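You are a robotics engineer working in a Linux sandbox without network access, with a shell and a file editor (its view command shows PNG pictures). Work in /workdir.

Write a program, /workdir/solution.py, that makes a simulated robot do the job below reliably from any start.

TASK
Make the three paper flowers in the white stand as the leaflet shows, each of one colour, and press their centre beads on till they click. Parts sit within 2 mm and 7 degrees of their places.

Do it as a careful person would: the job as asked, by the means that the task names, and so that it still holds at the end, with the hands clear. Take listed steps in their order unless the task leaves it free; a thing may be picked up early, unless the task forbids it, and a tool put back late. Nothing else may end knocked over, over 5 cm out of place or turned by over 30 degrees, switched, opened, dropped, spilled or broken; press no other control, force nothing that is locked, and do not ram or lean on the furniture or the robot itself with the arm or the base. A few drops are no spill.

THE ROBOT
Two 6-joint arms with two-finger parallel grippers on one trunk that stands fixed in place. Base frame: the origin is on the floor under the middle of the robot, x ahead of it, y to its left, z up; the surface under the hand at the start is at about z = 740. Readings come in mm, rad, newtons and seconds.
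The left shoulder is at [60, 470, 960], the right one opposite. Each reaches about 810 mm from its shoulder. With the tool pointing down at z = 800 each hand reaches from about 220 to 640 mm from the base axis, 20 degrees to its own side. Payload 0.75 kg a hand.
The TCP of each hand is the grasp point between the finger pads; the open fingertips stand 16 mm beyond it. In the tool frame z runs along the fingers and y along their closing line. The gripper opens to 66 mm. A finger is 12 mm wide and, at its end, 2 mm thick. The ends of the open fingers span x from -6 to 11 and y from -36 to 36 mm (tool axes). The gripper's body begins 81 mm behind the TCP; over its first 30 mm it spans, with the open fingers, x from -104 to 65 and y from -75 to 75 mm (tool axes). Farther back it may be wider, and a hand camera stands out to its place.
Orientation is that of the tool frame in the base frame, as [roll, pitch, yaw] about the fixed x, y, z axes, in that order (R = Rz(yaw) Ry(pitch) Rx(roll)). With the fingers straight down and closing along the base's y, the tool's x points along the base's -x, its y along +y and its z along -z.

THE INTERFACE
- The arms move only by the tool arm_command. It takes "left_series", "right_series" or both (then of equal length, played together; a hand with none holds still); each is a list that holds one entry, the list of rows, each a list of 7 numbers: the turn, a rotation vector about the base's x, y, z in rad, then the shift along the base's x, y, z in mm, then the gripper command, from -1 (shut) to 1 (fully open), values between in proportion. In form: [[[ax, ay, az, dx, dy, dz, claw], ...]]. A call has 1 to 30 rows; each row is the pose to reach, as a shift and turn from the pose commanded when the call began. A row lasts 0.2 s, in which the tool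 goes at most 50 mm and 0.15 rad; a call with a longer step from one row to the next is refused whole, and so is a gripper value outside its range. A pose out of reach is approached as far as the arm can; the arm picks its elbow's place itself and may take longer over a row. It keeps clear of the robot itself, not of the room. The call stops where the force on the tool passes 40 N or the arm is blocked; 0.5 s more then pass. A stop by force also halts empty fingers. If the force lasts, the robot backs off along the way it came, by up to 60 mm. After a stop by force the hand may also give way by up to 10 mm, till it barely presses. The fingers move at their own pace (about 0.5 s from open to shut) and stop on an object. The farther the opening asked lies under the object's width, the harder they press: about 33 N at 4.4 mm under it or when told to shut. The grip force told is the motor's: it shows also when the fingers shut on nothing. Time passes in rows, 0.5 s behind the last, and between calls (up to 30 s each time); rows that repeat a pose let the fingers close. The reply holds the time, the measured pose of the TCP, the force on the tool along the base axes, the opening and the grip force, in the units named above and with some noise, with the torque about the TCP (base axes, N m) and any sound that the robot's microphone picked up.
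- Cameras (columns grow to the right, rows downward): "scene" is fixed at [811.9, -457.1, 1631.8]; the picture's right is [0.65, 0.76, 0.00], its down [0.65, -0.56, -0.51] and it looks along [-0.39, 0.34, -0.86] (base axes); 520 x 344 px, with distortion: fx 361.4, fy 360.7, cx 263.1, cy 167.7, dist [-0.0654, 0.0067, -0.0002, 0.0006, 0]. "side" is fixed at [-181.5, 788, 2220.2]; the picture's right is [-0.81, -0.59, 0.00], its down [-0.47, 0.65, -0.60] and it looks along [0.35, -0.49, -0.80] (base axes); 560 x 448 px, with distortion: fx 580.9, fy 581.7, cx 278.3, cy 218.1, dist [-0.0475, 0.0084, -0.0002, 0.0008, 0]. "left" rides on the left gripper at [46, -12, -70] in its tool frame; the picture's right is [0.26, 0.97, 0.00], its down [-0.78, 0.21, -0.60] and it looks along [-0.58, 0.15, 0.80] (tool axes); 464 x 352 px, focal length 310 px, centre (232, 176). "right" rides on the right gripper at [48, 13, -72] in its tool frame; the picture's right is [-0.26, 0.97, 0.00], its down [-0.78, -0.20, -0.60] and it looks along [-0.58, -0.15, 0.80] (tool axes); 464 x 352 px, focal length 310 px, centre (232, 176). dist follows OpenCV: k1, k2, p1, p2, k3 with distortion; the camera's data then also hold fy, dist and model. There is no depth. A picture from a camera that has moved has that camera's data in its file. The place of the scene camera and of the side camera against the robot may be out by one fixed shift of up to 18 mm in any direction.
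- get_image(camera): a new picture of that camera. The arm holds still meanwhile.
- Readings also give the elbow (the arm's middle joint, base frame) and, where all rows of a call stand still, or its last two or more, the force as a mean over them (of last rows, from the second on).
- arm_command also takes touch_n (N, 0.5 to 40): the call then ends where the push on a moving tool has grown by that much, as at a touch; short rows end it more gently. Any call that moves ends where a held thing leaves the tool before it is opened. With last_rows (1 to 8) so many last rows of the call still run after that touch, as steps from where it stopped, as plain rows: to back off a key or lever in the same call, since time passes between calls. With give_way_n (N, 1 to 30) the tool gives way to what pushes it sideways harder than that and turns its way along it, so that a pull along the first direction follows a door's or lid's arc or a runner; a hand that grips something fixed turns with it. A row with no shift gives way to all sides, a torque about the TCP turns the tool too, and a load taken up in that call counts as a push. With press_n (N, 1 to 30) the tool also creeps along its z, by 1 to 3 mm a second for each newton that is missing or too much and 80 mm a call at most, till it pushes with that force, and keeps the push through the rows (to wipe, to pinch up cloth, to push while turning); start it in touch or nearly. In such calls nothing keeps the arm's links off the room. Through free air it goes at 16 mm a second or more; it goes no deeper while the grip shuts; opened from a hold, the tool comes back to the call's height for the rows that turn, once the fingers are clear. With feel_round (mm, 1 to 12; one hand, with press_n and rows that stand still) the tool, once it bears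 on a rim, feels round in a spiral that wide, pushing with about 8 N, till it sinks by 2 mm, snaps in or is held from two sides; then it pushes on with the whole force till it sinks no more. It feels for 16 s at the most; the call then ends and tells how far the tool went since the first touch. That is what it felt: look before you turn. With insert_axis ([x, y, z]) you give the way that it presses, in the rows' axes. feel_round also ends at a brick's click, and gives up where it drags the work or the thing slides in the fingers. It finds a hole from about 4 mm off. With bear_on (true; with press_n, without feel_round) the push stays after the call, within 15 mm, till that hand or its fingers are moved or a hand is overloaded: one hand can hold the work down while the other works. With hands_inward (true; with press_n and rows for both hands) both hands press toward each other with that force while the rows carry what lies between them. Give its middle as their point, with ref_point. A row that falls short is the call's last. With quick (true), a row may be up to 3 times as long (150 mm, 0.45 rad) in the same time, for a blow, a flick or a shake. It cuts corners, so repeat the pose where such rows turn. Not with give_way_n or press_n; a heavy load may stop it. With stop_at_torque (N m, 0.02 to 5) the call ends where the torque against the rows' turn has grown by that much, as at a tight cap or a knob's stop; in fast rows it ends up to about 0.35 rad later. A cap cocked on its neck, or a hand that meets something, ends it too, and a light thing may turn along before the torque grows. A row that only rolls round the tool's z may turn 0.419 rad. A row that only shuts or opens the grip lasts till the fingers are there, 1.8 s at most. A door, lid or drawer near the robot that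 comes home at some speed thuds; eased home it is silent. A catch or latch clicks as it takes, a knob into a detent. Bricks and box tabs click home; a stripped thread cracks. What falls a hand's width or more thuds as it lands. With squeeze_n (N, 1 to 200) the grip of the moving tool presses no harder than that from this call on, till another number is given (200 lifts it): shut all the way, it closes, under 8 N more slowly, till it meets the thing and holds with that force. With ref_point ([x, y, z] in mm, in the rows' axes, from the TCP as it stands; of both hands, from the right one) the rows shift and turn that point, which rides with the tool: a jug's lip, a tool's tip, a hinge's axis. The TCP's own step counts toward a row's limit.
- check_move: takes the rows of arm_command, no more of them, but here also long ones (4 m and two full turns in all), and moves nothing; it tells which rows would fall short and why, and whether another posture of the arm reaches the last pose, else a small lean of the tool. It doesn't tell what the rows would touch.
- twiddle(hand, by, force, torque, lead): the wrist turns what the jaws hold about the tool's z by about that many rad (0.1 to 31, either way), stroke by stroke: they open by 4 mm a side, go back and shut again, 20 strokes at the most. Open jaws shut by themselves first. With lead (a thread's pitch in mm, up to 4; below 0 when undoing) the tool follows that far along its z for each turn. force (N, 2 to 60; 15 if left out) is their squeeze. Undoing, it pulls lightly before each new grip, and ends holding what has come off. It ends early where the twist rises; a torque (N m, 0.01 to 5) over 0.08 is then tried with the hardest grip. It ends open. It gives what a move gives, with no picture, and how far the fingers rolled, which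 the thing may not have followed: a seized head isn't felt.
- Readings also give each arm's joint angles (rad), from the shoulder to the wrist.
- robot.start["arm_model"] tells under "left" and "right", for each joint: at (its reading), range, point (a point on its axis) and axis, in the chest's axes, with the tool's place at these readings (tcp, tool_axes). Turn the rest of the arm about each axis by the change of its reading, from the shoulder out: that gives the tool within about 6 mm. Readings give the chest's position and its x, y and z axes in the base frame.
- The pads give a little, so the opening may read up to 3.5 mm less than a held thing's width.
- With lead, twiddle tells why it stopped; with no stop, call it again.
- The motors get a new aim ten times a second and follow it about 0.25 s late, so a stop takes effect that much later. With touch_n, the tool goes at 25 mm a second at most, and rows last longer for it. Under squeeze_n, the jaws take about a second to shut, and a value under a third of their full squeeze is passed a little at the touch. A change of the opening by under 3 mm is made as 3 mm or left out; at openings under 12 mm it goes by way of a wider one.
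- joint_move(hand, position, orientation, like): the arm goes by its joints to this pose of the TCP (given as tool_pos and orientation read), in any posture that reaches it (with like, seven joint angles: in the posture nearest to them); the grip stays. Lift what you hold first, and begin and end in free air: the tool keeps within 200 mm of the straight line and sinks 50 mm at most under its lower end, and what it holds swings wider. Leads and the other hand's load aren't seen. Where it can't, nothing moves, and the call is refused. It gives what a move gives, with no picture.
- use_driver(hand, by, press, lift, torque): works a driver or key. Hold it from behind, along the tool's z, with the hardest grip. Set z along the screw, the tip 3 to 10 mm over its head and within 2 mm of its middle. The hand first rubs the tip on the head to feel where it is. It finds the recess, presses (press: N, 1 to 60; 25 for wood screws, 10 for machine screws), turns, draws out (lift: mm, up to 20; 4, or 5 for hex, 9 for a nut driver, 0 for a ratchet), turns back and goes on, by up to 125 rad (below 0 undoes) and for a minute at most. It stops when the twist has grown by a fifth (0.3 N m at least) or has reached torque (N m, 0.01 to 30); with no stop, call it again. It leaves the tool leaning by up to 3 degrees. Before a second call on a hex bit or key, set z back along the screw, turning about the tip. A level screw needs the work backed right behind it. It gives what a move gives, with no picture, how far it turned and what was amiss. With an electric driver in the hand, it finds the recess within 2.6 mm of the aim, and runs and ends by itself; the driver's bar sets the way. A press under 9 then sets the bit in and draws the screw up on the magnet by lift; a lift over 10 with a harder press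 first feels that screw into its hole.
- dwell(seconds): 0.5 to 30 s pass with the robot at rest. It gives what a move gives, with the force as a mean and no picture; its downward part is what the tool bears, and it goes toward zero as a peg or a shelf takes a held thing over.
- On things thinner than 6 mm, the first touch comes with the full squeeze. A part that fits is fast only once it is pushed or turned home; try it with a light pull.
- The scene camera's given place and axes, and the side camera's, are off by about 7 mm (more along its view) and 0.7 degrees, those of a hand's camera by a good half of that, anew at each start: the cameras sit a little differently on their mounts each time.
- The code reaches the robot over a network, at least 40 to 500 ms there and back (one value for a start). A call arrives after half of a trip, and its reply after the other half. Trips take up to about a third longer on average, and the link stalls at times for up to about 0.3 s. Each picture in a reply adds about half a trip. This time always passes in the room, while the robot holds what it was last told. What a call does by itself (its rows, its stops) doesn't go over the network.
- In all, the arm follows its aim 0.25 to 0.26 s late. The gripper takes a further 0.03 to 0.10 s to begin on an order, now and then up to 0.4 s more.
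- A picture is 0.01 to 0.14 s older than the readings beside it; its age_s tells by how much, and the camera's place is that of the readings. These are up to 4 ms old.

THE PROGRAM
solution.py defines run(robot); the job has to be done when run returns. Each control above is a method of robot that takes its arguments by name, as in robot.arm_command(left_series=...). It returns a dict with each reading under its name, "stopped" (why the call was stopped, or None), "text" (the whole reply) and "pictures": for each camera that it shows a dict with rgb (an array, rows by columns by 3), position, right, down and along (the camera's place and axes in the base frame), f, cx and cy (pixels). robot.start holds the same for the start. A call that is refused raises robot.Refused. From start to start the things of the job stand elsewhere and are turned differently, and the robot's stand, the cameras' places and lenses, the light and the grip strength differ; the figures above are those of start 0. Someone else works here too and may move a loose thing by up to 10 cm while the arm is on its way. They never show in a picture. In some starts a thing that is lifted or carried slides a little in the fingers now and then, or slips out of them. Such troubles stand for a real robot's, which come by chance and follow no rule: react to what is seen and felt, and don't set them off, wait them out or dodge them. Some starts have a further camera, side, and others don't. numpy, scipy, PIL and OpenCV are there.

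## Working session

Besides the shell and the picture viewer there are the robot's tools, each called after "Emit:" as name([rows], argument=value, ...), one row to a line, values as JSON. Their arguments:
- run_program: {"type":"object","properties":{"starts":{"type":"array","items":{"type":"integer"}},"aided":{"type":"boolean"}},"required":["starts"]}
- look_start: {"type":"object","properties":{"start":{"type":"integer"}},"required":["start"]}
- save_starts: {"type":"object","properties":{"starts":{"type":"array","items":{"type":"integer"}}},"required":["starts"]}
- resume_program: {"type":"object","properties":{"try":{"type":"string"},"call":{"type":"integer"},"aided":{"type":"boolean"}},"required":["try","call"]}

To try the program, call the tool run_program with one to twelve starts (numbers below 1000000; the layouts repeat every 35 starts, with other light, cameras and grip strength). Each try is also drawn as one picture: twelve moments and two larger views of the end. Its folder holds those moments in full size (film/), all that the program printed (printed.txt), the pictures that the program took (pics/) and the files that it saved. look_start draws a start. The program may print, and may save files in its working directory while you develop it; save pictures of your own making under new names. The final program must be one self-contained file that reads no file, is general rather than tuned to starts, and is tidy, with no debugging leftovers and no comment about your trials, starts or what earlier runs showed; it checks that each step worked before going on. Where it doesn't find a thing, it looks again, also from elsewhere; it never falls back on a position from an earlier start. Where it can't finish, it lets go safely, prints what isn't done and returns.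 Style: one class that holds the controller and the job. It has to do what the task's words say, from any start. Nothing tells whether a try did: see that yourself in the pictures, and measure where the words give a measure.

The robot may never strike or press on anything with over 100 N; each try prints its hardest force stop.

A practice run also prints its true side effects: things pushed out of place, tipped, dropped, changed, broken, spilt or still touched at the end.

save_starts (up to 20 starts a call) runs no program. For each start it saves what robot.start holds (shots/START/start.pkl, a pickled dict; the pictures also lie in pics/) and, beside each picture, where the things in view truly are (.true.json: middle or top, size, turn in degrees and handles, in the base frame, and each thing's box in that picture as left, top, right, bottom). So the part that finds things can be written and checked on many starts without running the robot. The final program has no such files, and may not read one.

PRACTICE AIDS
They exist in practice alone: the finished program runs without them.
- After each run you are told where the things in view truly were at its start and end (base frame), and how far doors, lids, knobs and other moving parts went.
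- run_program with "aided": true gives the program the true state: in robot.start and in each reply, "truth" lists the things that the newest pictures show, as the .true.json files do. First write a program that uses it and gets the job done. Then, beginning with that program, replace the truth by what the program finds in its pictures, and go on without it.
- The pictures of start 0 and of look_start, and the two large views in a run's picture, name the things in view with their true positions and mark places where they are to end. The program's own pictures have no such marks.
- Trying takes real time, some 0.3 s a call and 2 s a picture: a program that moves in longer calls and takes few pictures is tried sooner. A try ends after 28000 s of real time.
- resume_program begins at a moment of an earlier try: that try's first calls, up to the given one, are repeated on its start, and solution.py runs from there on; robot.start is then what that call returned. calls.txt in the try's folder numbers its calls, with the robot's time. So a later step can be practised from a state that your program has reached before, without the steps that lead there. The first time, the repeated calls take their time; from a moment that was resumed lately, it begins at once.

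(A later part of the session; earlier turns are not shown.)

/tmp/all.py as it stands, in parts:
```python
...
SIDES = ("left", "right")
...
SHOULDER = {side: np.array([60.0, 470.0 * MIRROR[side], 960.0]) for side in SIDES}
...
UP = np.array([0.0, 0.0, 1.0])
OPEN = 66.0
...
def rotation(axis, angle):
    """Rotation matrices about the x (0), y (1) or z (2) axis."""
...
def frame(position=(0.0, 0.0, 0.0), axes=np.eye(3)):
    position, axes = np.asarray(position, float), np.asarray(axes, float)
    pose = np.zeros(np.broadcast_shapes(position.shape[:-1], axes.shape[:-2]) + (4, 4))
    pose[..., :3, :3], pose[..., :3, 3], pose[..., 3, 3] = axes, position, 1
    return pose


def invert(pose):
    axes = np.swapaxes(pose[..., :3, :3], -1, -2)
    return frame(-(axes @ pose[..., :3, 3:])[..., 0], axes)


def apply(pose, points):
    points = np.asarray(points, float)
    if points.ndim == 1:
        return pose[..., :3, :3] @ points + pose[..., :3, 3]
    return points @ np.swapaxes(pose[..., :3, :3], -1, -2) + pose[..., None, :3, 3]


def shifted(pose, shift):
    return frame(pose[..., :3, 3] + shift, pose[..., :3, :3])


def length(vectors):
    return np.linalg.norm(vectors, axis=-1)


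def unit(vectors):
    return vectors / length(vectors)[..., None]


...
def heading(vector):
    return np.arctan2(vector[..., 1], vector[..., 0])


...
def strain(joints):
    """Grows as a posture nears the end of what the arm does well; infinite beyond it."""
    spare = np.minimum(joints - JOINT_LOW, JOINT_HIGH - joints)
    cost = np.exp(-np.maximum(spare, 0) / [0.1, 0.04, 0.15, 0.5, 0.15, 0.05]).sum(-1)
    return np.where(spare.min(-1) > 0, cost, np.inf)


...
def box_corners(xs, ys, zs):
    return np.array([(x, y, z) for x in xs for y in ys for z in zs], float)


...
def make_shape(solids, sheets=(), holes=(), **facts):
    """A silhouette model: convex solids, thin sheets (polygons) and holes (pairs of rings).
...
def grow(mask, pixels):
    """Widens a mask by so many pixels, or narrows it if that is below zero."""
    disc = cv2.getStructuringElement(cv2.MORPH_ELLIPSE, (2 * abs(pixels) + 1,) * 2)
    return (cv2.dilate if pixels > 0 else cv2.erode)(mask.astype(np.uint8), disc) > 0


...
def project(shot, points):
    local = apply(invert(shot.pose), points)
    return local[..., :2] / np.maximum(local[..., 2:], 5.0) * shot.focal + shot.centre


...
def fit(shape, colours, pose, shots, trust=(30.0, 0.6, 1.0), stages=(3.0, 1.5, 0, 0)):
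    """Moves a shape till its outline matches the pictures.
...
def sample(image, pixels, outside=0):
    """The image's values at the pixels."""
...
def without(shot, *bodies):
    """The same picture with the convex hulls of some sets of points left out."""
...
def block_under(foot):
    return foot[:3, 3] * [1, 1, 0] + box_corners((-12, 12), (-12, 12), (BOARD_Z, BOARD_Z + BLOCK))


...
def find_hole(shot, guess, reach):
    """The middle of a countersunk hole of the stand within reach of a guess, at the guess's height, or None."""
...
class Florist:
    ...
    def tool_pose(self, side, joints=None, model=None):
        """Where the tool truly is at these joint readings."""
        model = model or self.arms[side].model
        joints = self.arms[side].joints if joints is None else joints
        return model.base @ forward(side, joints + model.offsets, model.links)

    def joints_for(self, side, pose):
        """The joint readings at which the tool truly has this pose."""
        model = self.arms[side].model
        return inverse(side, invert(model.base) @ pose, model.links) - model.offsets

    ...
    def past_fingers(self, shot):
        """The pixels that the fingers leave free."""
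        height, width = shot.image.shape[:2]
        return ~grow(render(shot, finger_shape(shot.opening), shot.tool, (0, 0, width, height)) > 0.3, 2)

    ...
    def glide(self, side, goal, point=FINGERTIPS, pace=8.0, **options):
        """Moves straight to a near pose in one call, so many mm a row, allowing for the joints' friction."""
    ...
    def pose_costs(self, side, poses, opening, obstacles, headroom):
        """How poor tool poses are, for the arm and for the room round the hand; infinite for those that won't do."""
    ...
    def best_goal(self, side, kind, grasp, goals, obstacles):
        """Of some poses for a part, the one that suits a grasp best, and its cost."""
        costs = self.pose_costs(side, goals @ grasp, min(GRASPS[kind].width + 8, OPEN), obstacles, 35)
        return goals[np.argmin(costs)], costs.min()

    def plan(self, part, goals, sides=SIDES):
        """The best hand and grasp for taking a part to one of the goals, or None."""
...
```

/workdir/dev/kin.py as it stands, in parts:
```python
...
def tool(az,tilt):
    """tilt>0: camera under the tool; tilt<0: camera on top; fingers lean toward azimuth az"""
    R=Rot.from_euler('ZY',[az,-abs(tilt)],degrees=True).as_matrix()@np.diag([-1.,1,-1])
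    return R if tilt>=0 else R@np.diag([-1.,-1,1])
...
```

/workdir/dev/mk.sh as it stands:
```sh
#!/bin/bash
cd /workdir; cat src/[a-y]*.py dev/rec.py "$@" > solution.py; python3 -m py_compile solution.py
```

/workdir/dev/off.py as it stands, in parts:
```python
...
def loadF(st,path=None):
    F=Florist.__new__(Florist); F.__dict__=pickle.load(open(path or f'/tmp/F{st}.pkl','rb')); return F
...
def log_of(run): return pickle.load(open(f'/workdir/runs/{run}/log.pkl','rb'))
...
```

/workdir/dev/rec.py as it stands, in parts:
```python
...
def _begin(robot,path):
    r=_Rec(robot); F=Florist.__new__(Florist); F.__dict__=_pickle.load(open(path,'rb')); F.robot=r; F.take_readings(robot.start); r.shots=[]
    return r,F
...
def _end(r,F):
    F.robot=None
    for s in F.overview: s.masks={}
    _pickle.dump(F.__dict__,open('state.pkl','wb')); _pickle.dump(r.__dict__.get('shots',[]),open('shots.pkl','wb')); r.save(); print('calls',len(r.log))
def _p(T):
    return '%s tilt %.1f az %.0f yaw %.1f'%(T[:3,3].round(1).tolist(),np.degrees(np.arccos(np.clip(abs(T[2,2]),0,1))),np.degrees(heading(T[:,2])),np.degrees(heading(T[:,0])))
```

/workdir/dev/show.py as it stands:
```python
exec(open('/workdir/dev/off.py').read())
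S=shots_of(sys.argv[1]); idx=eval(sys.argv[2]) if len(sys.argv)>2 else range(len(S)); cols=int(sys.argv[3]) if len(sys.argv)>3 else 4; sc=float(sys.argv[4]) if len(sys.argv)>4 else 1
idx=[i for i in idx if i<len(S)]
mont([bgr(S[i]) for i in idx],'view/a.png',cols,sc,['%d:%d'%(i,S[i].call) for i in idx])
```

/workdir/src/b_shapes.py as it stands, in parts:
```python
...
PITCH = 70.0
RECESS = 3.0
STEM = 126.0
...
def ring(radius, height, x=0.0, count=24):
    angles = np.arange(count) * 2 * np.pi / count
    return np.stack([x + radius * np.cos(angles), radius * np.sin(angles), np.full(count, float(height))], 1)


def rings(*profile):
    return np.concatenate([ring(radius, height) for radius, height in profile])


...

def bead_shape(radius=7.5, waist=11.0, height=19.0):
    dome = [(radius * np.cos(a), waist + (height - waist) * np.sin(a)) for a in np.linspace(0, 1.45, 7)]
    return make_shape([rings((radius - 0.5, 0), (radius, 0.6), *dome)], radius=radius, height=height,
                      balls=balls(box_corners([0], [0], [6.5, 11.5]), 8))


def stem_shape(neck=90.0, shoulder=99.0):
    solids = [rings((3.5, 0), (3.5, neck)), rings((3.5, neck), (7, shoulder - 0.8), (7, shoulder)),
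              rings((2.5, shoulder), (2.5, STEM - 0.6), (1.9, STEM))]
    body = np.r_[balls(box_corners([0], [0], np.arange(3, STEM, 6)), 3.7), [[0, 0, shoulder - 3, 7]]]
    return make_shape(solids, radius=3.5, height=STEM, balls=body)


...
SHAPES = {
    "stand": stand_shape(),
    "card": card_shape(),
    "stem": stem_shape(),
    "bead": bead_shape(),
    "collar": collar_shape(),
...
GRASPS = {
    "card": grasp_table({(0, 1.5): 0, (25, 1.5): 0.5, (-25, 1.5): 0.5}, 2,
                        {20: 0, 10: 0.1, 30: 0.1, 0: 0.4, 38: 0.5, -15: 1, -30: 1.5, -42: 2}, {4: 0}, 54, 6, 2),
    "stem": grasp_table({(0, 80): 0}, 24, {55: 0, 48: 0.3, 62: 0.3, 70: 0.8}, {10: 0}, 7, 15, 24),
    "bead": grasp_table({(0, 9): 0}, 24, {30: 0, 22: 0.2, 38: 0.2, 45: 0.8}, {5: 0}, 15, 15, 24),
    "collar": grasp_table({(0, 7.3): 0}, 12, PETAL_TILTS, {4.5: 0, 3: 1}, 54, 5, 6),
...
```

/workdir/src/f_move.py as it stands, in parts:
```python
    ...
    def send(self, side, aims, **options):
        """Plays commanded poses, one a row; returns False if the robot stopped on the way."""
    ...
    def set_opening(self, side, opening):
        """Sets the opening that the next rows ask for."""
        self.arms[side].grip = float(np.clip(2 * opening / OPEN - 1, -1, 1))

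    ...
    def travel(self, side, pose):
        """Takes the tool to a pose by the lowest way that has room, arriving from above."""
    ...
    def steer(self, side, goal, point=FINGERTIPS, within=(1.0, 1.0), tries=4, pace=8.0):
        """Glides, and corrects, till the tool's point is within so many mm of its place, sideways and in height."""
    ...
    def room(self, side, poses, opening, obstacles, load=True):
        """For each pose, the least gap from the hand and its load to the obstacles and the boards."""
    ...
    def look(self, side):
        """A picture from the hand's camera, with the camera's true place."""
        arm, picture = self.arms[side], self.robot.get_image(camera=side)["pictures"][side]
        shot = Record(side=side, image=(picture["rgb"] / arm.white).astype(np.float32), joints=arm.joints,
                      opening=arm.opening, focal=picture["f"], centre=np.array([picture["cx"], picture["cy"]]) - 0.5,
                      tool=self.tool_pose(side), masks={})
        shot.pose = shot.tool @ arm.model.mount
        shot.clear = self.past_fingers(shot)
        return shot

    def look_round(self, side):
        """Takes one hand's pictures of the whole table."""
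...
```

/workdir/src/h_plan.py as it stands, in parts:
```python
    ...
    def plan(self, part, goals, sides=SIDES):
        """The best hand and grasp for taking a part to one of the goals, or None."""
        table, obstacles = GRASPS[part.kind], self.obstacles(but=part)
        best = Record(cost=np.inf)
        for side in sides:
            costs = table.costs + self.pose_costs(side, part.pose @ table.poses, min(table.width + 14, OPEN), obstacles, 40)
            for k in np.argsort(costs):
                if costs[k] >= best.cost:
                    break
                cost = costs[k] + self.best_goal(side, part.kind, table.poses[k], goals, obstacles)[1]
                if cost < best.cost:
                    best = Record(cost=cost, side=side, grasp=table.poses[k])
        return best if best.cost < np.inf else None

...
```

View /workdir/view/a.png

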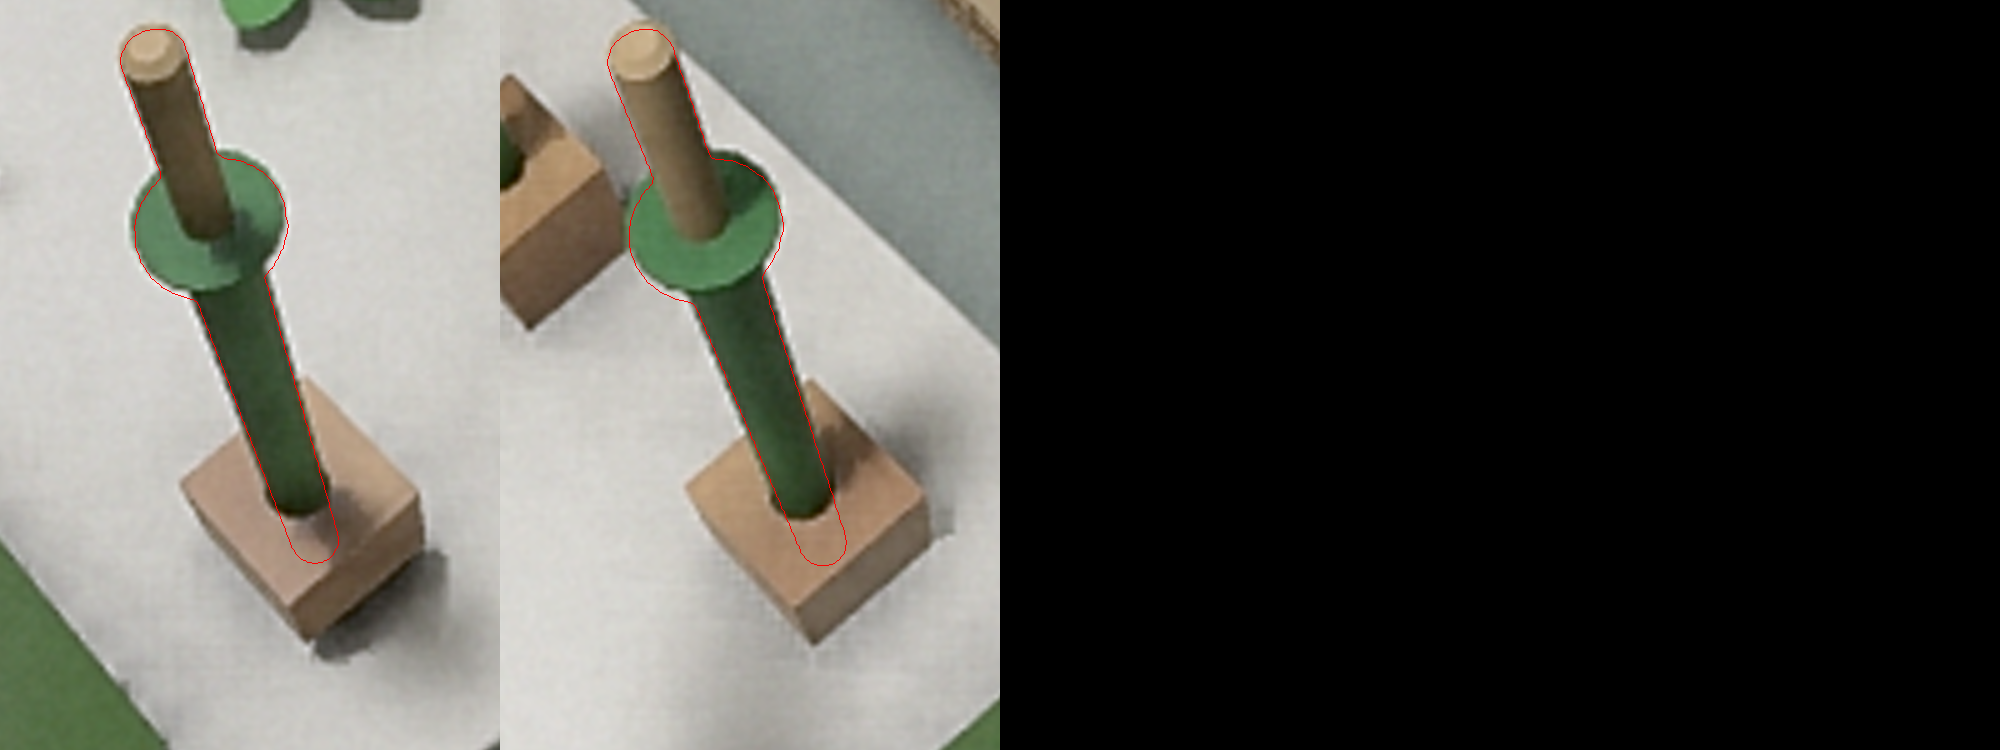

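```bash
cd /workdir && python3 - <<'E'
s=open('src/b_shapes.py').read()
s=s.replace('waist=11.0, height=19.0','waist=11.0, height=18.5').replace('rings((radius - 0.5, 0), (radius, 0.6), *dome)','rings((radius - 0.2, 0), (radius, 0.4), *dome)')
s=s.replace('neck=90.0, shoulder=99.0','neck=92.0, shoulder=100.0').replace('(2.5, STEM - 0.6), (1.9, STEM)','(2.5, STEM - 1), (1.5, STEM)')
open('src/b_shapes.py','w').write(s)
s=open('src/f_move.py').read()
s=s.replace('''        shot.clear = self.past_fingers(shot)
        return shot
''','''        shot.clear = self.past_fingers(shot)
        arm.shot = shot
        return shot
''')
open('src/f_move.py','w').write(s)
E
cat > src/i_skills.py <<'E'

    # ------------------------------------------------------------ handling

    def shut(self, side, squeeze):
        self.set_opening(side, 0)
        self.send(side, [self.arms[side].aim] * 2, squeeze_n=squeeze)

    def open_to(self, side, opening):
        self.set_opening(side, opening)
        self.send(side, [self.arms[side].aim] * 2)

    def hop(self, side, pose):
        """A short, straight move that needn't end exactly."""
        return self.steer(side, pose, within=(2.5, 2.5), tries=1, pace=20.0)

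    def past_load(self, shot):
        """The picture without what the hand holds."""
        held = self.arms[shot.side].held
        if not held:
            return shot
        shape = SHAPES[held.part.kind]
        body = apply(shot.tool @ held.pose, shape.points + 1.5 * np.sign(shape.points - shape.centre))
        return without(shot, body)

    def peek(self, side, pose, points, other=None):
        """A picture of some points past the hand's load, from as near a pose as can be.

        Given another picture, it is taken from a different direction than that one.
        """
        arm = self.arms[side]
        last = self.past_load(arm.shot)
        free = grow(np.pad(last.clear, 1), -9)[1:-1, 1:-1]
        shifts = np.concatenate([ring(radius, lift, count=16) for radius in range(0, 121, 8) for lift in (0, 15, 35)])
        poses = shifted(pose, shifts)
        seen = sample(free, project(last, apply(last.tool @ invert(poses), points))).all(-1)
        poses, shifts = poses[seen], shifts[seen]
        ways = unit(points.mean(0) - apply(poses, arm.model.mount[:3, 3]))
        costs = length(shifts) / 50 + 3 * length(ways[:, :2]) + 0.3 * strain(self.joints_for(side, poses))
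        if other:
            costs -= 9 * np.minimum(length(ways - unit(points.mean(0) - other.pose[:3, 3])), 0.45)
        obstacles = self.obstacles()
        for k in np.argsort(costs)[:np.isfinite(costs).sum()]:
            if self.room(side, poses[k:k + 1], arm.opening, obstacles)[0] > 5:
                self.hop(side, poses[k])
                return self.look(side)
        return None

    def fit_load(self, shot, trust=(3.0, 0.15, 0.15)):
        """Finds how the part lies in the hand; returns how badly its outline matches."""
        held = self.arms[shot.side].held
        pose, miss = fit(SHAPES[held.part.kind], [held.part.colour], shot.tool @ held.pose, [shot], trust, (4, 2, 0, 0))
        held.pose = invert(shot.tool) @ pose
        return miss
E
cat > dev/e10.py <<'E'
def run(robot):
    r,F=_begin(robot,'/workdir/runs/016_start0/state.pkl')
    try:
        P=F.parts[0]; G=GRASPS['card']; goals=F.stand.pose@frame([0,0,3])@G.symmetry
        pl=F.plan(P,goals); h=pl.side; arm=F.arms[h]; print(h,pl.cost,_p(pl.grasp))
        F.set_opening(h,OPEN); F.travel(h,shifted(P.pose@pl.grasp,50*UP)); s=F.look(h)
        pose,miss=fit(SHAPES['card'],['green'],P.pose,[s],(4,.005,.05),(4,2,0,0)); print('card',_p(P.pose),_p(pose),miss)
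        P.pose=pose; T=pose@pl.grasp
        F.steer(h,shifted(T,12*UP),pace=15); print(F.steer(h,T,within=(.8,.7)),_p(F.tool_pose(h)),_p(T))
        F.shut(h,6); print('opening',arm.opening,F.reply[h+'_grasp_force']); arm.held=Record(part=P,pose=invert(F.tool_pose(h))@P.pose); F.look(h)
        F.hop(h,shifted(T,30*UP)); s=F.look(h); print('held',_p(arm.held.pose)); m=F.fit_load(s); print('held',_p(arm.held.pose),m,arm.opening)
        goal,c=F.best_goal(h,'card',invert(arm.held.pose),goals,F.obstacles()); base=shifted(goal@invert(arm.held.pose),15*UP)
        F.travel(h,base); spots=[]
        for k in (-1,1):
            hole=apply(F.stand.pose,[k*PITCH,0,-RECESS]); s=F.peek(h,base,hole+ring(9,0)); spots.append(find_hole(s,hole,6)); print(spots[-1])
        F.stand.pose=frame(np.mean(spots,0)+RECESS*UP,rotation(2,heading(spots[1]-spots[0]))); print('stand',_p(F.stand.pose),length(spots[1]-spots[0]))
        F.hop(h,base); s=F.look(h); m=F.fit_load(s,(1,.05,.05)); print('held',_p(arm.held.pose),m,arm.opening)
        goal,c=F.best_goal(h,'card',invert(arm.held.pose),F.stand.pose@frame([0,0,3.5])@G.symmetry,F.obstacles())
        T=goal@invert(arm.held.pose); pt=arm.held.pose[:3,3]
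        print(F.steer(h,shifted(T,5*UP),pt,(.5,1))); print(F.steer(h,T,pt,(.4,.7)),_p(F.tool_pose(h)@arm.held.pose),_p(goal)); F.look(h)
        F.open_to(h,OPEN); arm.held=None; P.pose=shifted(goal,-6.5*UP); F.look(h)
        F.hop(h,shifted(T,50*UP)); s=F.look(h)
        F.hop(h,shifted(T,110*UP)); s2=F.look(h)
        pose,miss=fit(SHAPES['card'],['green'],P.pose,[s,s2],(4,.05,.05),(4,2,0,0)); print('card in stand',_p(invert(F.stand.pose)@pose),miss)
    finally: _end(r,F)
E
dev/mk.sh dev/e10.py; tail -1 runs/016_start0/calls.txt
```

```text
137 221.8 s get_image
```

Emit:
resume_program(try="016_start0", call=137)

```text
start 0: the program crashed; ended at 244 s after 13 calls; force stops 1, the hardest at 40 N; side effects: fl moss is still touched; picture: runs/017_start0/film.png
truly, at the start (base frame, mm): white flower stand middle [457.0, -30.0, 763.0], turned -87.0 degrees; moss card middle [382.0, -300.0, 757.0], turned -90.0 degrees; flower stem middle [585.0, -385.0, 811.0], turned -90.0 degrees; leaf collar middle [693.0, -280.0, 744.0], turned -164.0 degrees; large petal cup middle [471.0, 254.0, 754.0], turned 89.0 degrees; middle petal cup middle [413.0, 342.0, 754.0], turned -77.0 degrees; small petal cup middle [631.0, 329.0, 754.0], turned 91.0 degrees; flower stem middle [515.0, -385.0, 811.0], turned -90.0 degrees; leaf collar middle [515.0, -300.0, 752.0], turned -90.0 degrees; large petal cup middle [610.0, 73.0, 746.0], turned 174.0 degrees; middle petal cup middle [458.0, 143.0, 754.0], turned -44.0 degrees; small petal cup middle [408.0, 260.0, 754.0], turned -49.0 degrees; flower stem middle [445.0, -385.0, 811.0], turned -90.0 degrees; leaf collar middle [502.0, -227.0, 752.0], turned 176.0 degrees; large petal cup middle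 [377.0, 130.0, 751.0], turned 54.0 degrees; middle petal cup middle [584.0, 249.0, 754.0], turned -55.0 degrees
truly, at the end (base frame, mm): white flower stand middle [457.0, -30.0, 763.0], turned -87.0 degrees; moss card middle [401.0, -88.0, 796.0], turned -87.0 degrees; flower stem middle [585.0, -385.0, 811.0], turned -90.0 degrees; leaf collar middle [693.0, -280.0, 744.0], turned -164.0 degrees; large petal cup middle [471.0, 254.0, 754.0], turned 89.0 degrees; middle petal cup middle [413.0, 342.0, 754.0], turned -77.0 degrees; small petal cup middle [631.0, 329.0, 754.0], turned 91.0 degrees; flower stem middle [515.0, -385.0, 811.0], turned -90.0 degrees; leaf collar middle [515.0, -300.0, 752.0], turned -90.0 degrees; large petal cup middle [610.0, 73.0, 746.0], turned 174.0 degrees; middle petal cup middle [458.0, 143.0, 754.0], turned -44.0 degrees; small petal cup middle [408.0, 260.0, 754.0], turned -49.0 degrees; flower stem middle [445.0, -385.0, 811.0], turned -90.0 degrees; leaf collar middle [502.0, -227.0, 752.0], turned 176.0 degrees; large petal cup middle [377.0, 130.0, 751.0], turned 54.0 degrees; middle petal cup middle [584.0, 249.0, 754.0], turned -55.0 degrees
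right 2.1411894966390035 [7.9, -0.0, 12.1] tilt 30.0 az 180 yaw 180.0
card [376.0, -302.0, 756.0] tilt 0.0 az 0 yaw 89.6 [375.8, -302.2, 755.0] tilt 0.1 az 7 yaw 90.0 0.03223452
True [375.4, -293.9, 767.1] tilt 30.1 az -91 yaw -89.1 [375.9, -294.3, 767.0] tilt 30.0 az -90 yaw -90.0
opening 53.8 4.4
held [1.1, -0.5, 14.8] tilt 30.1 az 1 yaw -179.5
held [1.7, 0.4, 14.7] tilt 30.1 az 4 yaw -179.5 0.07142478 53.8
  [11] stops so far: 1, the hardest at 40 N
  [11] stopped in row 17 (right hand): the force on the tool passed its limit at 40 N (the readings are from after the stop); the commanded pose is now the measured on
  [12] stops so far: 1, the hardest at 40 N
hole score 1.67
[ 457.57533637 -101.24187099  784.        ]
real s 46 cpu 2
calls 13
Traceback (most recent call last):
  File "solution.py", line 1364, in run
    hole=apply(F.stand.pose,[k*PITCH,0,-RECESS]); s=F.peek(h,base,hole+ring(9,0)); spots.append(find_hole(s,hole,6)); print(spots[-1])
                                                                                                ~~~~~~~~~^^^^^^^^^^
  File "solution.py", line 781, in find_hole
    shade = np.log(blur(shot.image.mean(2), 0.5) + 0.02)
                        ^^^^^^^^^^
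AttributeError: 'NoneType' object has no attribute 'image'
```

```bash
cd /workdir && python3 dev/show.py 017_start0 "range(12)"
```

```text
(no output)
```

View /workdir/view/a.png

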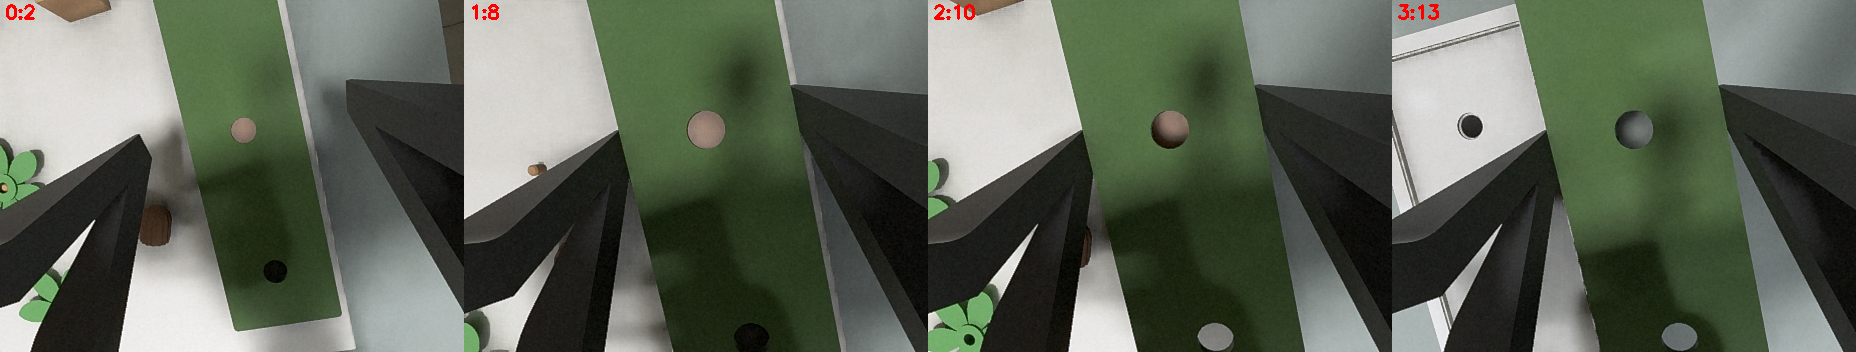

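```bash
cd /workdir && cat > dev/lg.py <<'E'
exec(open('/workdir/dev/off.py').read())
st,L,_=log_of(sys.argv[1])
for i in eval(sys.argv[2]):
    n,k,r=L[i-1]; print('--',i,n,{a:b for a,b in k.items() if 'series' not in a})
    for a,b in k.items():
        if 'series' in a and len(sys.argv)>3: print(a); print(np.array(b[0]))
    if n!='get_image':
        h=[x for x in SIDES if x+'_series' in k or k.get('hand')==x]; h=h[0] if h else 'right'
        print('\n'.join(l for l in r['text'].split('\n') if l.startswith(h) or not l.startswith(('left','right','chest'))))
E
python3 dev/lg.py 017_start0 "(9,11,12)" 1; ls runs/017_start0/film
```

```text
-- 9 arm_command {}
right_series
[[ 0.    0.    0.   -0.39 -1.81 17.42 -1.  ]
 [ 0.    0.    0.   -4.03  1.11 32.1  -1.  ]
 [ 0.    0.    0.   -4.03  1.11 32.1  -1.  ]]
clock: 235.8
right_tool_pos: [371.0, -290.8, 793.1]
right_orientation: [3.126, -0.457, -1.674]
right_ft_force: [3.1, 1.9, -2.9]
right_torque: [0.02, -0.07, -0.02]
right_grip_width: 53.8
right_grasp_force: 3.9
right_joint angles: [0.689, 0.55, 0.0, 1.808, -0.333, 1.155, -0.581]
right_elbow: [220.2, -337.9, 1185.0]
right joints allow a turn about the tool's z of: [3.491, -2.443]
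-- 11 arm_command {}
right_series
[[  0.01  -0.01   0.     3.35   1.69  44.64  -1.  ]
 [  0.02  -0.     0.01   2.46  -0.31  89.8   -1.  ]
 [  0.02  -0.     0.02   1.69  -2.44 134.56  -1.  ]
 [  0.02  -0.     0.03   1.66  -5.38 179.48  -1.  ]
 [  0.02  -0.     0.04   0.99  -7.28 224.63  -1.  ]
 [  0.01   0.02   0.07   5.77  31.73 248.17  -1.  ]
 [  0.01   0.03   0.1    6.37  77.49 252.5   -1.  ]
 [  0.01   0.04   0.13  -1.71 122.51 252.49  -1.  ]
 [  0.01   0.04   0.14  -0.87 155.94 222.33  -1.  ]
 [  0.01   0.05   0.14   8.52 170.32 181.55  -1.  ]
 [  0.01   0.05   0.13  16.37 182.52 137.98  -1.  ]
 [  0.01   0.05   0.12  22.19 191.8   93.92  -1.  ]
 [  0.01   0.05   0.12  25.98 198.17  49.79  -1.  ]
 [  0.01   0.05   0.13  32.17 204.79  25.01  -1.  ]
 [  0.01   0.05   0.13  40.63 214.97  17.83  -1.  ]
 [  0.01   0.05   0.14  42.45 217.34  12.11  -1.  ]
 [  0.01   0.05   0.14  42.45 217.34  12.11  -1.  ]]
clock: 241.4
right_tool_pos: [417.9, -66.2, 855.1]
right_orientation: [3.133, -0.384, -1.536]
right_ft_force: [-6.3, -9.4, 0.6]
right_torque: [0.05, -0.02, -0.03]
right_grip_width: 53.8
right_grasp_force: 3.9
right_joint angles: [0.93, 1.141, 0.0, 0.398, -0.244, 1.904, -0.721]
right_elbow: [238.0, -231.0, 1030.9]
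right joints allow a turn about the tool's z of: [3.665, -2.269]
stops so far: 1, the hardest at 40 N
stopped in row 17 (right hand): the force on the tool passed its limit at 40 N (the readings are from after the stop); the commanded pose is now the measured one
-- 12 arm_command {}
right_series
[[  0.     0.     0.   -10.32  -0.71  -9.08  -1.  ]
 [ -0.04   0.03  -0.01 -17.32  -4.03 -33.87  -1.  ]
 [ -0.08   0.06  -0.02 -25.58  -8.93 -51.43  -1.  ]
 [ -0.08   0.06  -0.02 -25.58  -8.93 -51.43  -1.  ]]
clock: 243.0
right_tool_pos: [397.0, -76.4, 803.6]
right_orientation: [3.077, -0.447, -1.534]
right_ft_force: [2.6, 3.6, 0.0]
right_torque: [-0.1, 0.02, 0.1]
right_grip_width: 53.8
right_grasp_force: 4.1
right_joint angles: [0.946, 1.129, 0.0, 0.613, -0.223, 1.794, -0.654]
right_elbow: [233.9, -228.8, 1034.1]
right joints allow a turn about the tool's z of: [3.665, -2.269]
stops so far: 1, the hardest at 40 N
00_77s.png
01_90s.png
02_102s.png
03_109s.png
04_121s.png
05_135s.png
06_152s.png
07_169s.png
08_191s.png
09_203s.png
10_229s.png
11_244s.png
```

View /workdir/runs/017_start0/film.png

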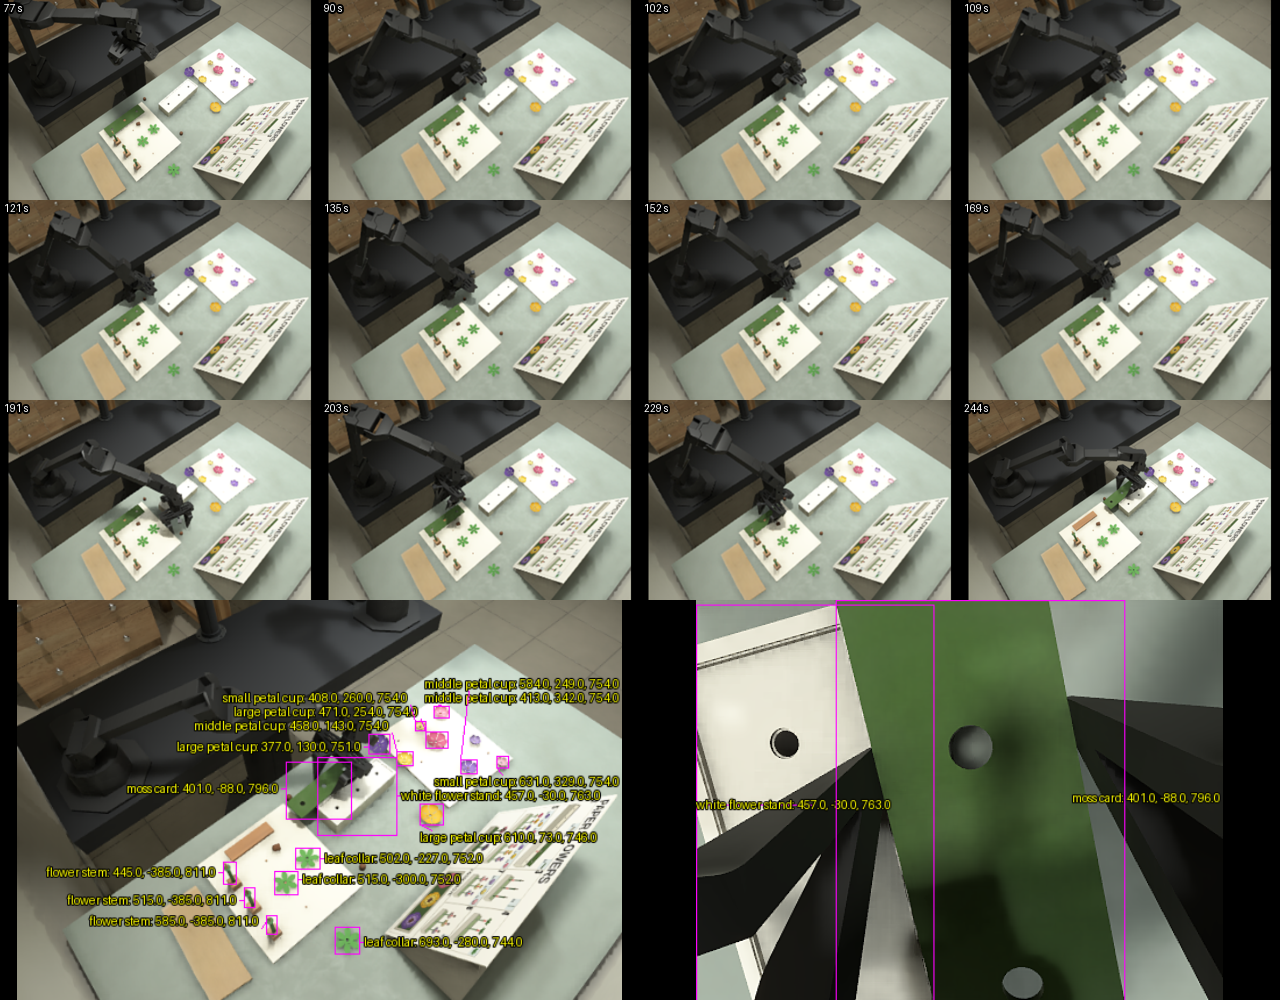

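```bash
cd /workdir && cat > dev/t17.py <<'E'
exec(open('/workdir/dev/off.py').read())
F=loadF(0,'runs/017_start0/state.pkl'); h='right'; arm=F.arms[h]; G=GRASPS['card']
for z in (3,5):
    goals=F.stand.pose@frame([0,0,z])@G.symmetry; T=goals@invert(arm.held.pose)
    print(z,F.joints_for(h,T),strain(F.joints_for(h,T)),F.room(h,T,62,F.obstacles(),load=False),F.pose_costs(h,T,62,F.obstacles(),35))
E
python3 dev/t17.py
```

```text
3 [[ 0.93 -0.03  0.   -0.25  1.97 -0.74]
 [ 0.67 -0.59  1.13  0.68  0.74  1.85]] [ inf 0.12] [-0.82 -0.82] [inf inf]
5 [[ 0.93 -0.03  0.   -0.25  1.97 -0.74]
 [ 0.67 -0.6   1.13  0.68  0.75  1.85]] [ inf 0.12] [0.68 0.68] [ inf 1.91]
```

```bash
cd /workdir && python3 - <<'E'
s=open('src/h_plan.py').read()
s=s.replace('''                cost = costs[k] + self.best_goal(side, part.kind, table.poses[k], goals, obstacles)[1]
                if cost < best.cost:
                    best = Record(cost=cost, side=side, grasp=table.poses[k])''','''                goal, cost = self.best_goal(side, part.kind, table.poses[k], goals, obstacles)
                if costs[k] + cost < best.cost:
                    best = Record(cost=costs[k] + cost, side=side, grasp=table.poses[k], arrival=goal @ table.poses[k])''')
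open('src/h_plan.py','w').write(s)
s=open('src/i_skills.py').read()
s+='''
    def tool_for(self, side, goal):
        """The tool pose that brings the held part to a goal, turned as nearly as planned as its symmetry allows."""
        held = self.arms[side].held
        poses = goal @ GRASPS[held.part.kind].symmetry @ invert(held.pose)
        return poses[np.argmax((poses[:, :3, :3] * held.arrival[:3, :3]).sum((1, 2)))]
'''
open('src/i_skills.py','w').write(s)
s=open('dev/e10.py').read()
s=s.replace("goals=F.stand.pose@frame([0,0,3])","goals=F.stand.pose@frame([0,0,6])").replace("pose=invert(F.tool_pose(h))@P.pose)","pose=invert(F.tool_pose(h))@P.pose,arrival=pl.arrival)")
s=s.replace("goal,c=F.best_goal(h,'card',invert(arm.held.pose),goals,F.obstacles()); base=shifted(goal@invert(arm.held.pose),15*UP)","base=F.tool_for(h,shifted(F.stand.pose,18*UP))")
s=s.replace("goal,c=F.best_goal(h,'card',invert(arm.held.pose),F.stand.pose@frame([0,0,3.5])@G.symmetry,F.obstacles())\n        T=goal@invert(arm.held.pose)","goal=shifted(F.stand.pose,3.5*UP); T=F.tool_for(h,goal)")
open('dev/e10.py','w').write(s)
E
dev/mk.sh dev/e10.py
```

```text
(no output)
```

Emit:
resume_program(try="016_start0", call=137)

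```text
start 0: the program ran to its end; ended at 268 s after 32 calls; force stops 0; side effects: none; picture: runs/018_start0/film.png
truly, at the start (base frame, mm): white flower stand middle [457.0, -30.0, 763.0], turned -87.0 degrees; moss card middle [382.0, -300.0, 757.0], turned -90.0 degrees; flower stem middle [585.0, -385.0, 811.0], turned -90.0 degrees; leaf collar middle [693.0, -280.0, 744.0], turned -164.0 degrees; large petal cup middle [471.0, 254.0, 754.0], turned 89.0 degrees; middle petal cup middle [413.0, 342.0, 754.0], turned -77.0 degrees; small petal cup middle [631.0, 329.0, 754.0], turned 91.0 degrees; flower stem middle [515.0, -385.0, 811.0], turned -90.0 degrees; leaf collar middle [515.0, -300.0, 752.0], turned -90.0 degrees; large petal cup middle [610.0, 73.0, 746.0], turned 174.0 degrees; middle petal cup middle [458.0, 143.0, 754.0], turned -44.0 degrees; small petal cup middle [408.0, 260.0, 754.0], turned -49.0 degrees; flower stem middle [445.0, -385.0, 811.0], turned -90.0 degrees; leaf collar middle [502.0, -227.0, 752.0], turned 176.0 degrees; large petal cup middle [377.0, 130.0, 751.0], turned 54.0 degrees; middle petal cup middle [584.0, 249.0, 754.0], turned -55.0 degrees
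truly, at the end (base frame, mm): white flower stand middle [457.0, -30.0, 763.0], turned -87.0 degrees; moss card middle [456.0, -30.0, 785.0], turned 93.0 degrees; flower stem middle [585.0, -385.0, 811.0], turned -90.0 degrees; leaf collar middle [693.0, -280.0, 744.0], turned -164.0 degrees; large petal cup middle [471.0, 254.0, 754.0], turned 89.0 degrees; middle petal cup middle [413.0, 342.0, 754.0], turned -77.0 degrees; small petal cup middle [631.0, 329.0, 754.0], turned 91.0 degrees; flower stem middle [515.0, -385.0, 811.0], turned -90.0 degrees; leaf collar middle [515.0, -300.0, 752.0], turned -90.0 degrees; large petal cup middle [610.0, 73.0, 746.0], turned 174.0 degrees; middle petal cup middle [458.0, 143.0, 754.0], turned -44.0 degrees; small petal cup middle [408.0, 260.0, 754.0], turned -49.0 degrees; flower stem middle [445.0, -385.0, 811.0], turned -90.0 degrees; leaf collar middle [502.0, -227.0, 752.0], turned 176.0 degrees; large petal cup middle [377.0, 130.0, 751.0], turned 54.0 degrees; middle petal cup middle [584.0, 249.0, 754.0], turned -55.0 degrees
right 1.4272066183823733 [7.9, -0.0, 12.1] tilt 30.0 az 180 yaw 180.0
card [376.0, -302.0, 756.0] tilt 0.0 az 0 yaw 89.6 [375.9, -302.2, 754.9] tilt 0.1 az -26 yaw 89.9 0.032210376
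False [376.7, -293.4, 766.7] tilt 29.7 az -90 yaw -90.1 [375.9, -294.3, 767.0] tilt 30.0 az -90 yaw -90.0
opening 53.6 7.9
held [0.5, 0.1, 13.4] tilt 30.3 az 0 yaw -179.9
held [1.5, 0.4, 13.5] tilt 30.2 az 2 yaw 179.9 0.062235307 53.6
hole score 1.63
[ 454.21533637 -102.52187099  784.        ]
hole score 1.63
[445.82466363  36.64187099 784.        ]
stand [450.0, -32.9, 787.0] tilt 0.0 az 0 yaw 93.5 139.41646413101705
held [0.9, 0.4, 13.4] tilt 30.4 az 4 yaw 179.9 0.0023959076 53.6
True
False [450.8, -33.5, 791.9] tilt 0.3 az -16 yaw -87.0 [450.0, -32.9, 790.5] tilt 0.0 az 0 yaw 93.5
card in stand [-0.3, -0.5, -2.6] tilt 1.2 az -99 yaw -0.3 0.0052947
real s 96 cpu 2
calls 32
```

```bash
cd /workdir && python3 dev/show.py 018_start0 "range(3,12)"
```

```text
(no output)
```

View /workdir/view/a.png

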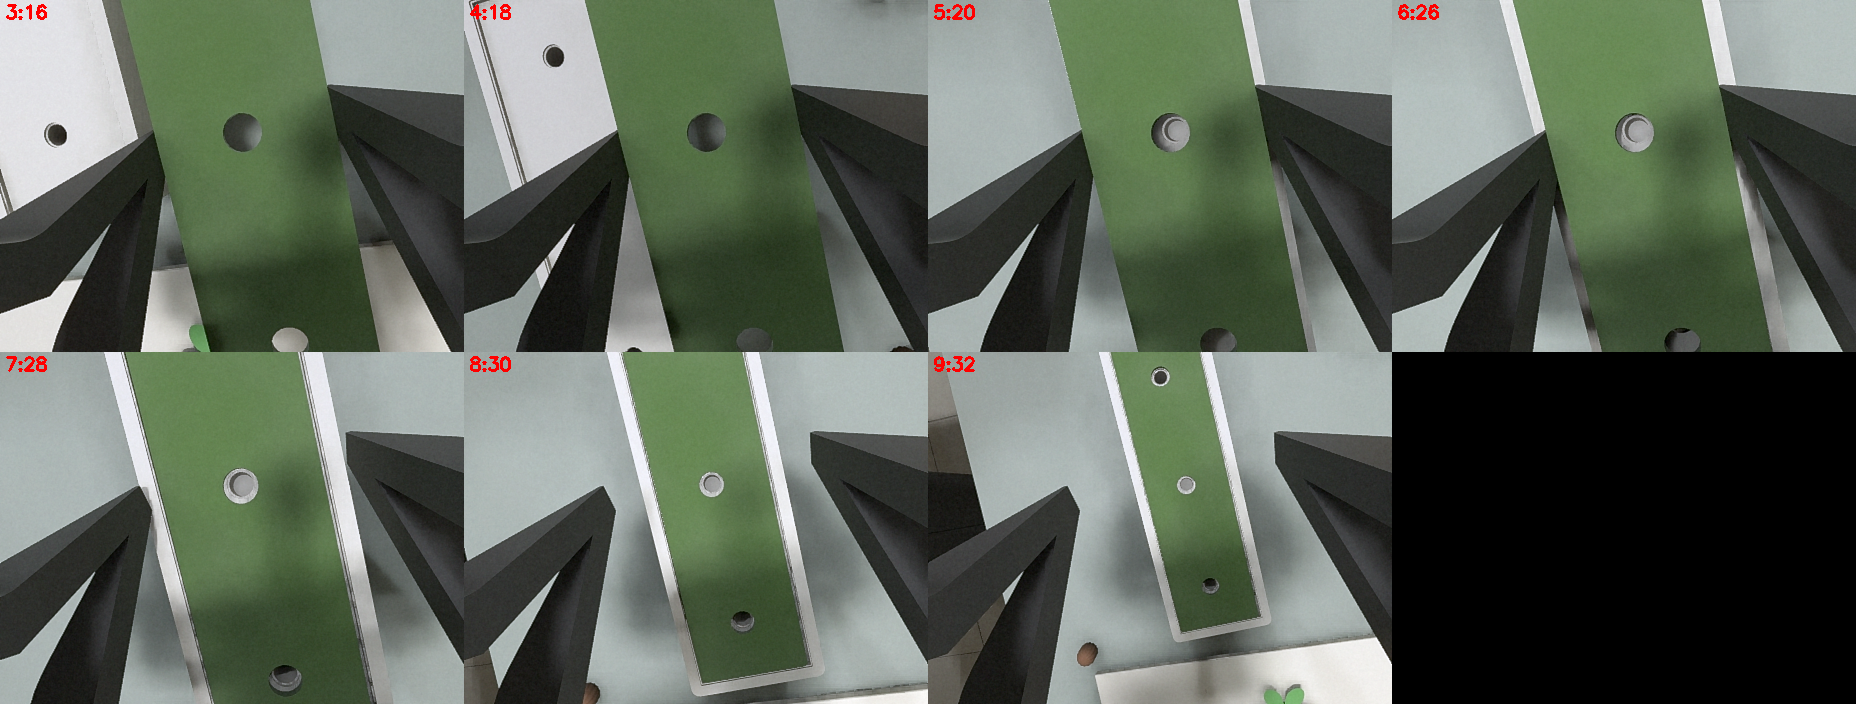

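```bash
cd /workdir && cat > dev/e11.py <<'E'
def run(robot):
    r,F=_begin(robot,'/workdir/runs/018_start0/state.pkl')
    try:
        G=GRASPS['stem']; sh=SHAPES['stem']; card=apply(F.stand.pose,box_corners((-101,101),(-30,30),[0]))
        for P,k in zip(sorted(F.parts[1:4],key=lambda P:P.pose[0,3]),(1,-1,0)):
            hole=apply(F.stand.pose,[k*PITCH,0,-RECESS])
            pl=F.plan(P,frame(hole-15*UP)@G.symmetry); h=pl.side; arm=F.arms[h]; print('=====',h,pl.cost,_p(P.pose@pl.grasp),_p(pl.arrival))
            F.set_opening(h,44); F.travel(h,shifted(P.pose@pl.grasp,45*UP)); s=F.look(h)
            pose,miss=fit(sh,['green','wood'],P.pose,[without(s,block_under(P.pose))],(3,.02,1e-3),(4,2,1)); print('stem',_p(P.pose),_p(pose),miss)
            P.pose=pose; T=pose@pl.grasp
            print(F.steer(h,T,within=(.8,1.5),pace=12),_p(F.tool_pose(h)),_p(T))
            F.shut(h,15); print('opening',arm.opening,F.reply[h+'_grasp_force']); arm.held=Record(part=P,pose=invert(F.tool_pose(h))@P.pose,arrival=pl.arrival)
            F.glide(h,shifted(T,45*UP),pace=5); s=F.look(h); print('held',_p(arm.held.pose),_p(F.tool_pose(h)))
            base=F.tool_for(h,frame(hole+15*UP)); side=apply(F.stand.pose,[0,1,0])-F.stand.pose[:3,3]; side*=np.sign(side@(SHOULDER[h]-hole))
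            F.travel(h,shifted(base,55*side)); s=F.look(h)
            pose,miss=fit(sh,['green','wood'],s.tool@arm.held.pose,[without(s,card)],(3,.1,1e-3),(4,2,0,0)); arm.held.pose=invert(s.tool)@pose; print('held',_p(arm.held.pose),miss)
            base=F.tool_for(h,frame(hole+15*UP))
            s=F.peek(h,base,hole+ring(7,0)); spot=find_hole(s,hole,4); print('hole',hole,spot)
            pt=arm.held.pose[:3,3]; T=F.tool_for(h,frame(spot))
            print(F.steer(h,shifted(T,7*UP),pt,(.5,1)),_p(F.tool_pose(h)@arm.held.pose)); F.look(h)
            for d in (4,12,20):
                F.glide(h,shifted(T,-d*UP),pt,pace=3); print(d,_p(F.tool_pose(h)@arm.held.pose),F.reply[h+'_ft_force'])
            F.look(h)
            F.open_to(h,44); arm.held=None; s=F.look(h); F.hop(h,shifted(T,30*UP)); s2=F.look(h)
            best=min((fit(Record(**{**vars(make_shape([rings((2.5,100),(2.5,125),(1.5,126))]))}),['wood'],frame(spot-d*UP),[s,s2],(5,.02,1e-3),(4,2,1,0)) for d in (25,40)),key=lambda f:f[1]); print('placed',_p(best[0]),best[1]); P.pose=best[0]
    finally: _end(r,F)
E
dev/mk.sh dev/e11.py; tail -1 runs/018_start0/calls.txt
```

```text
169 267.6 s get_image
```

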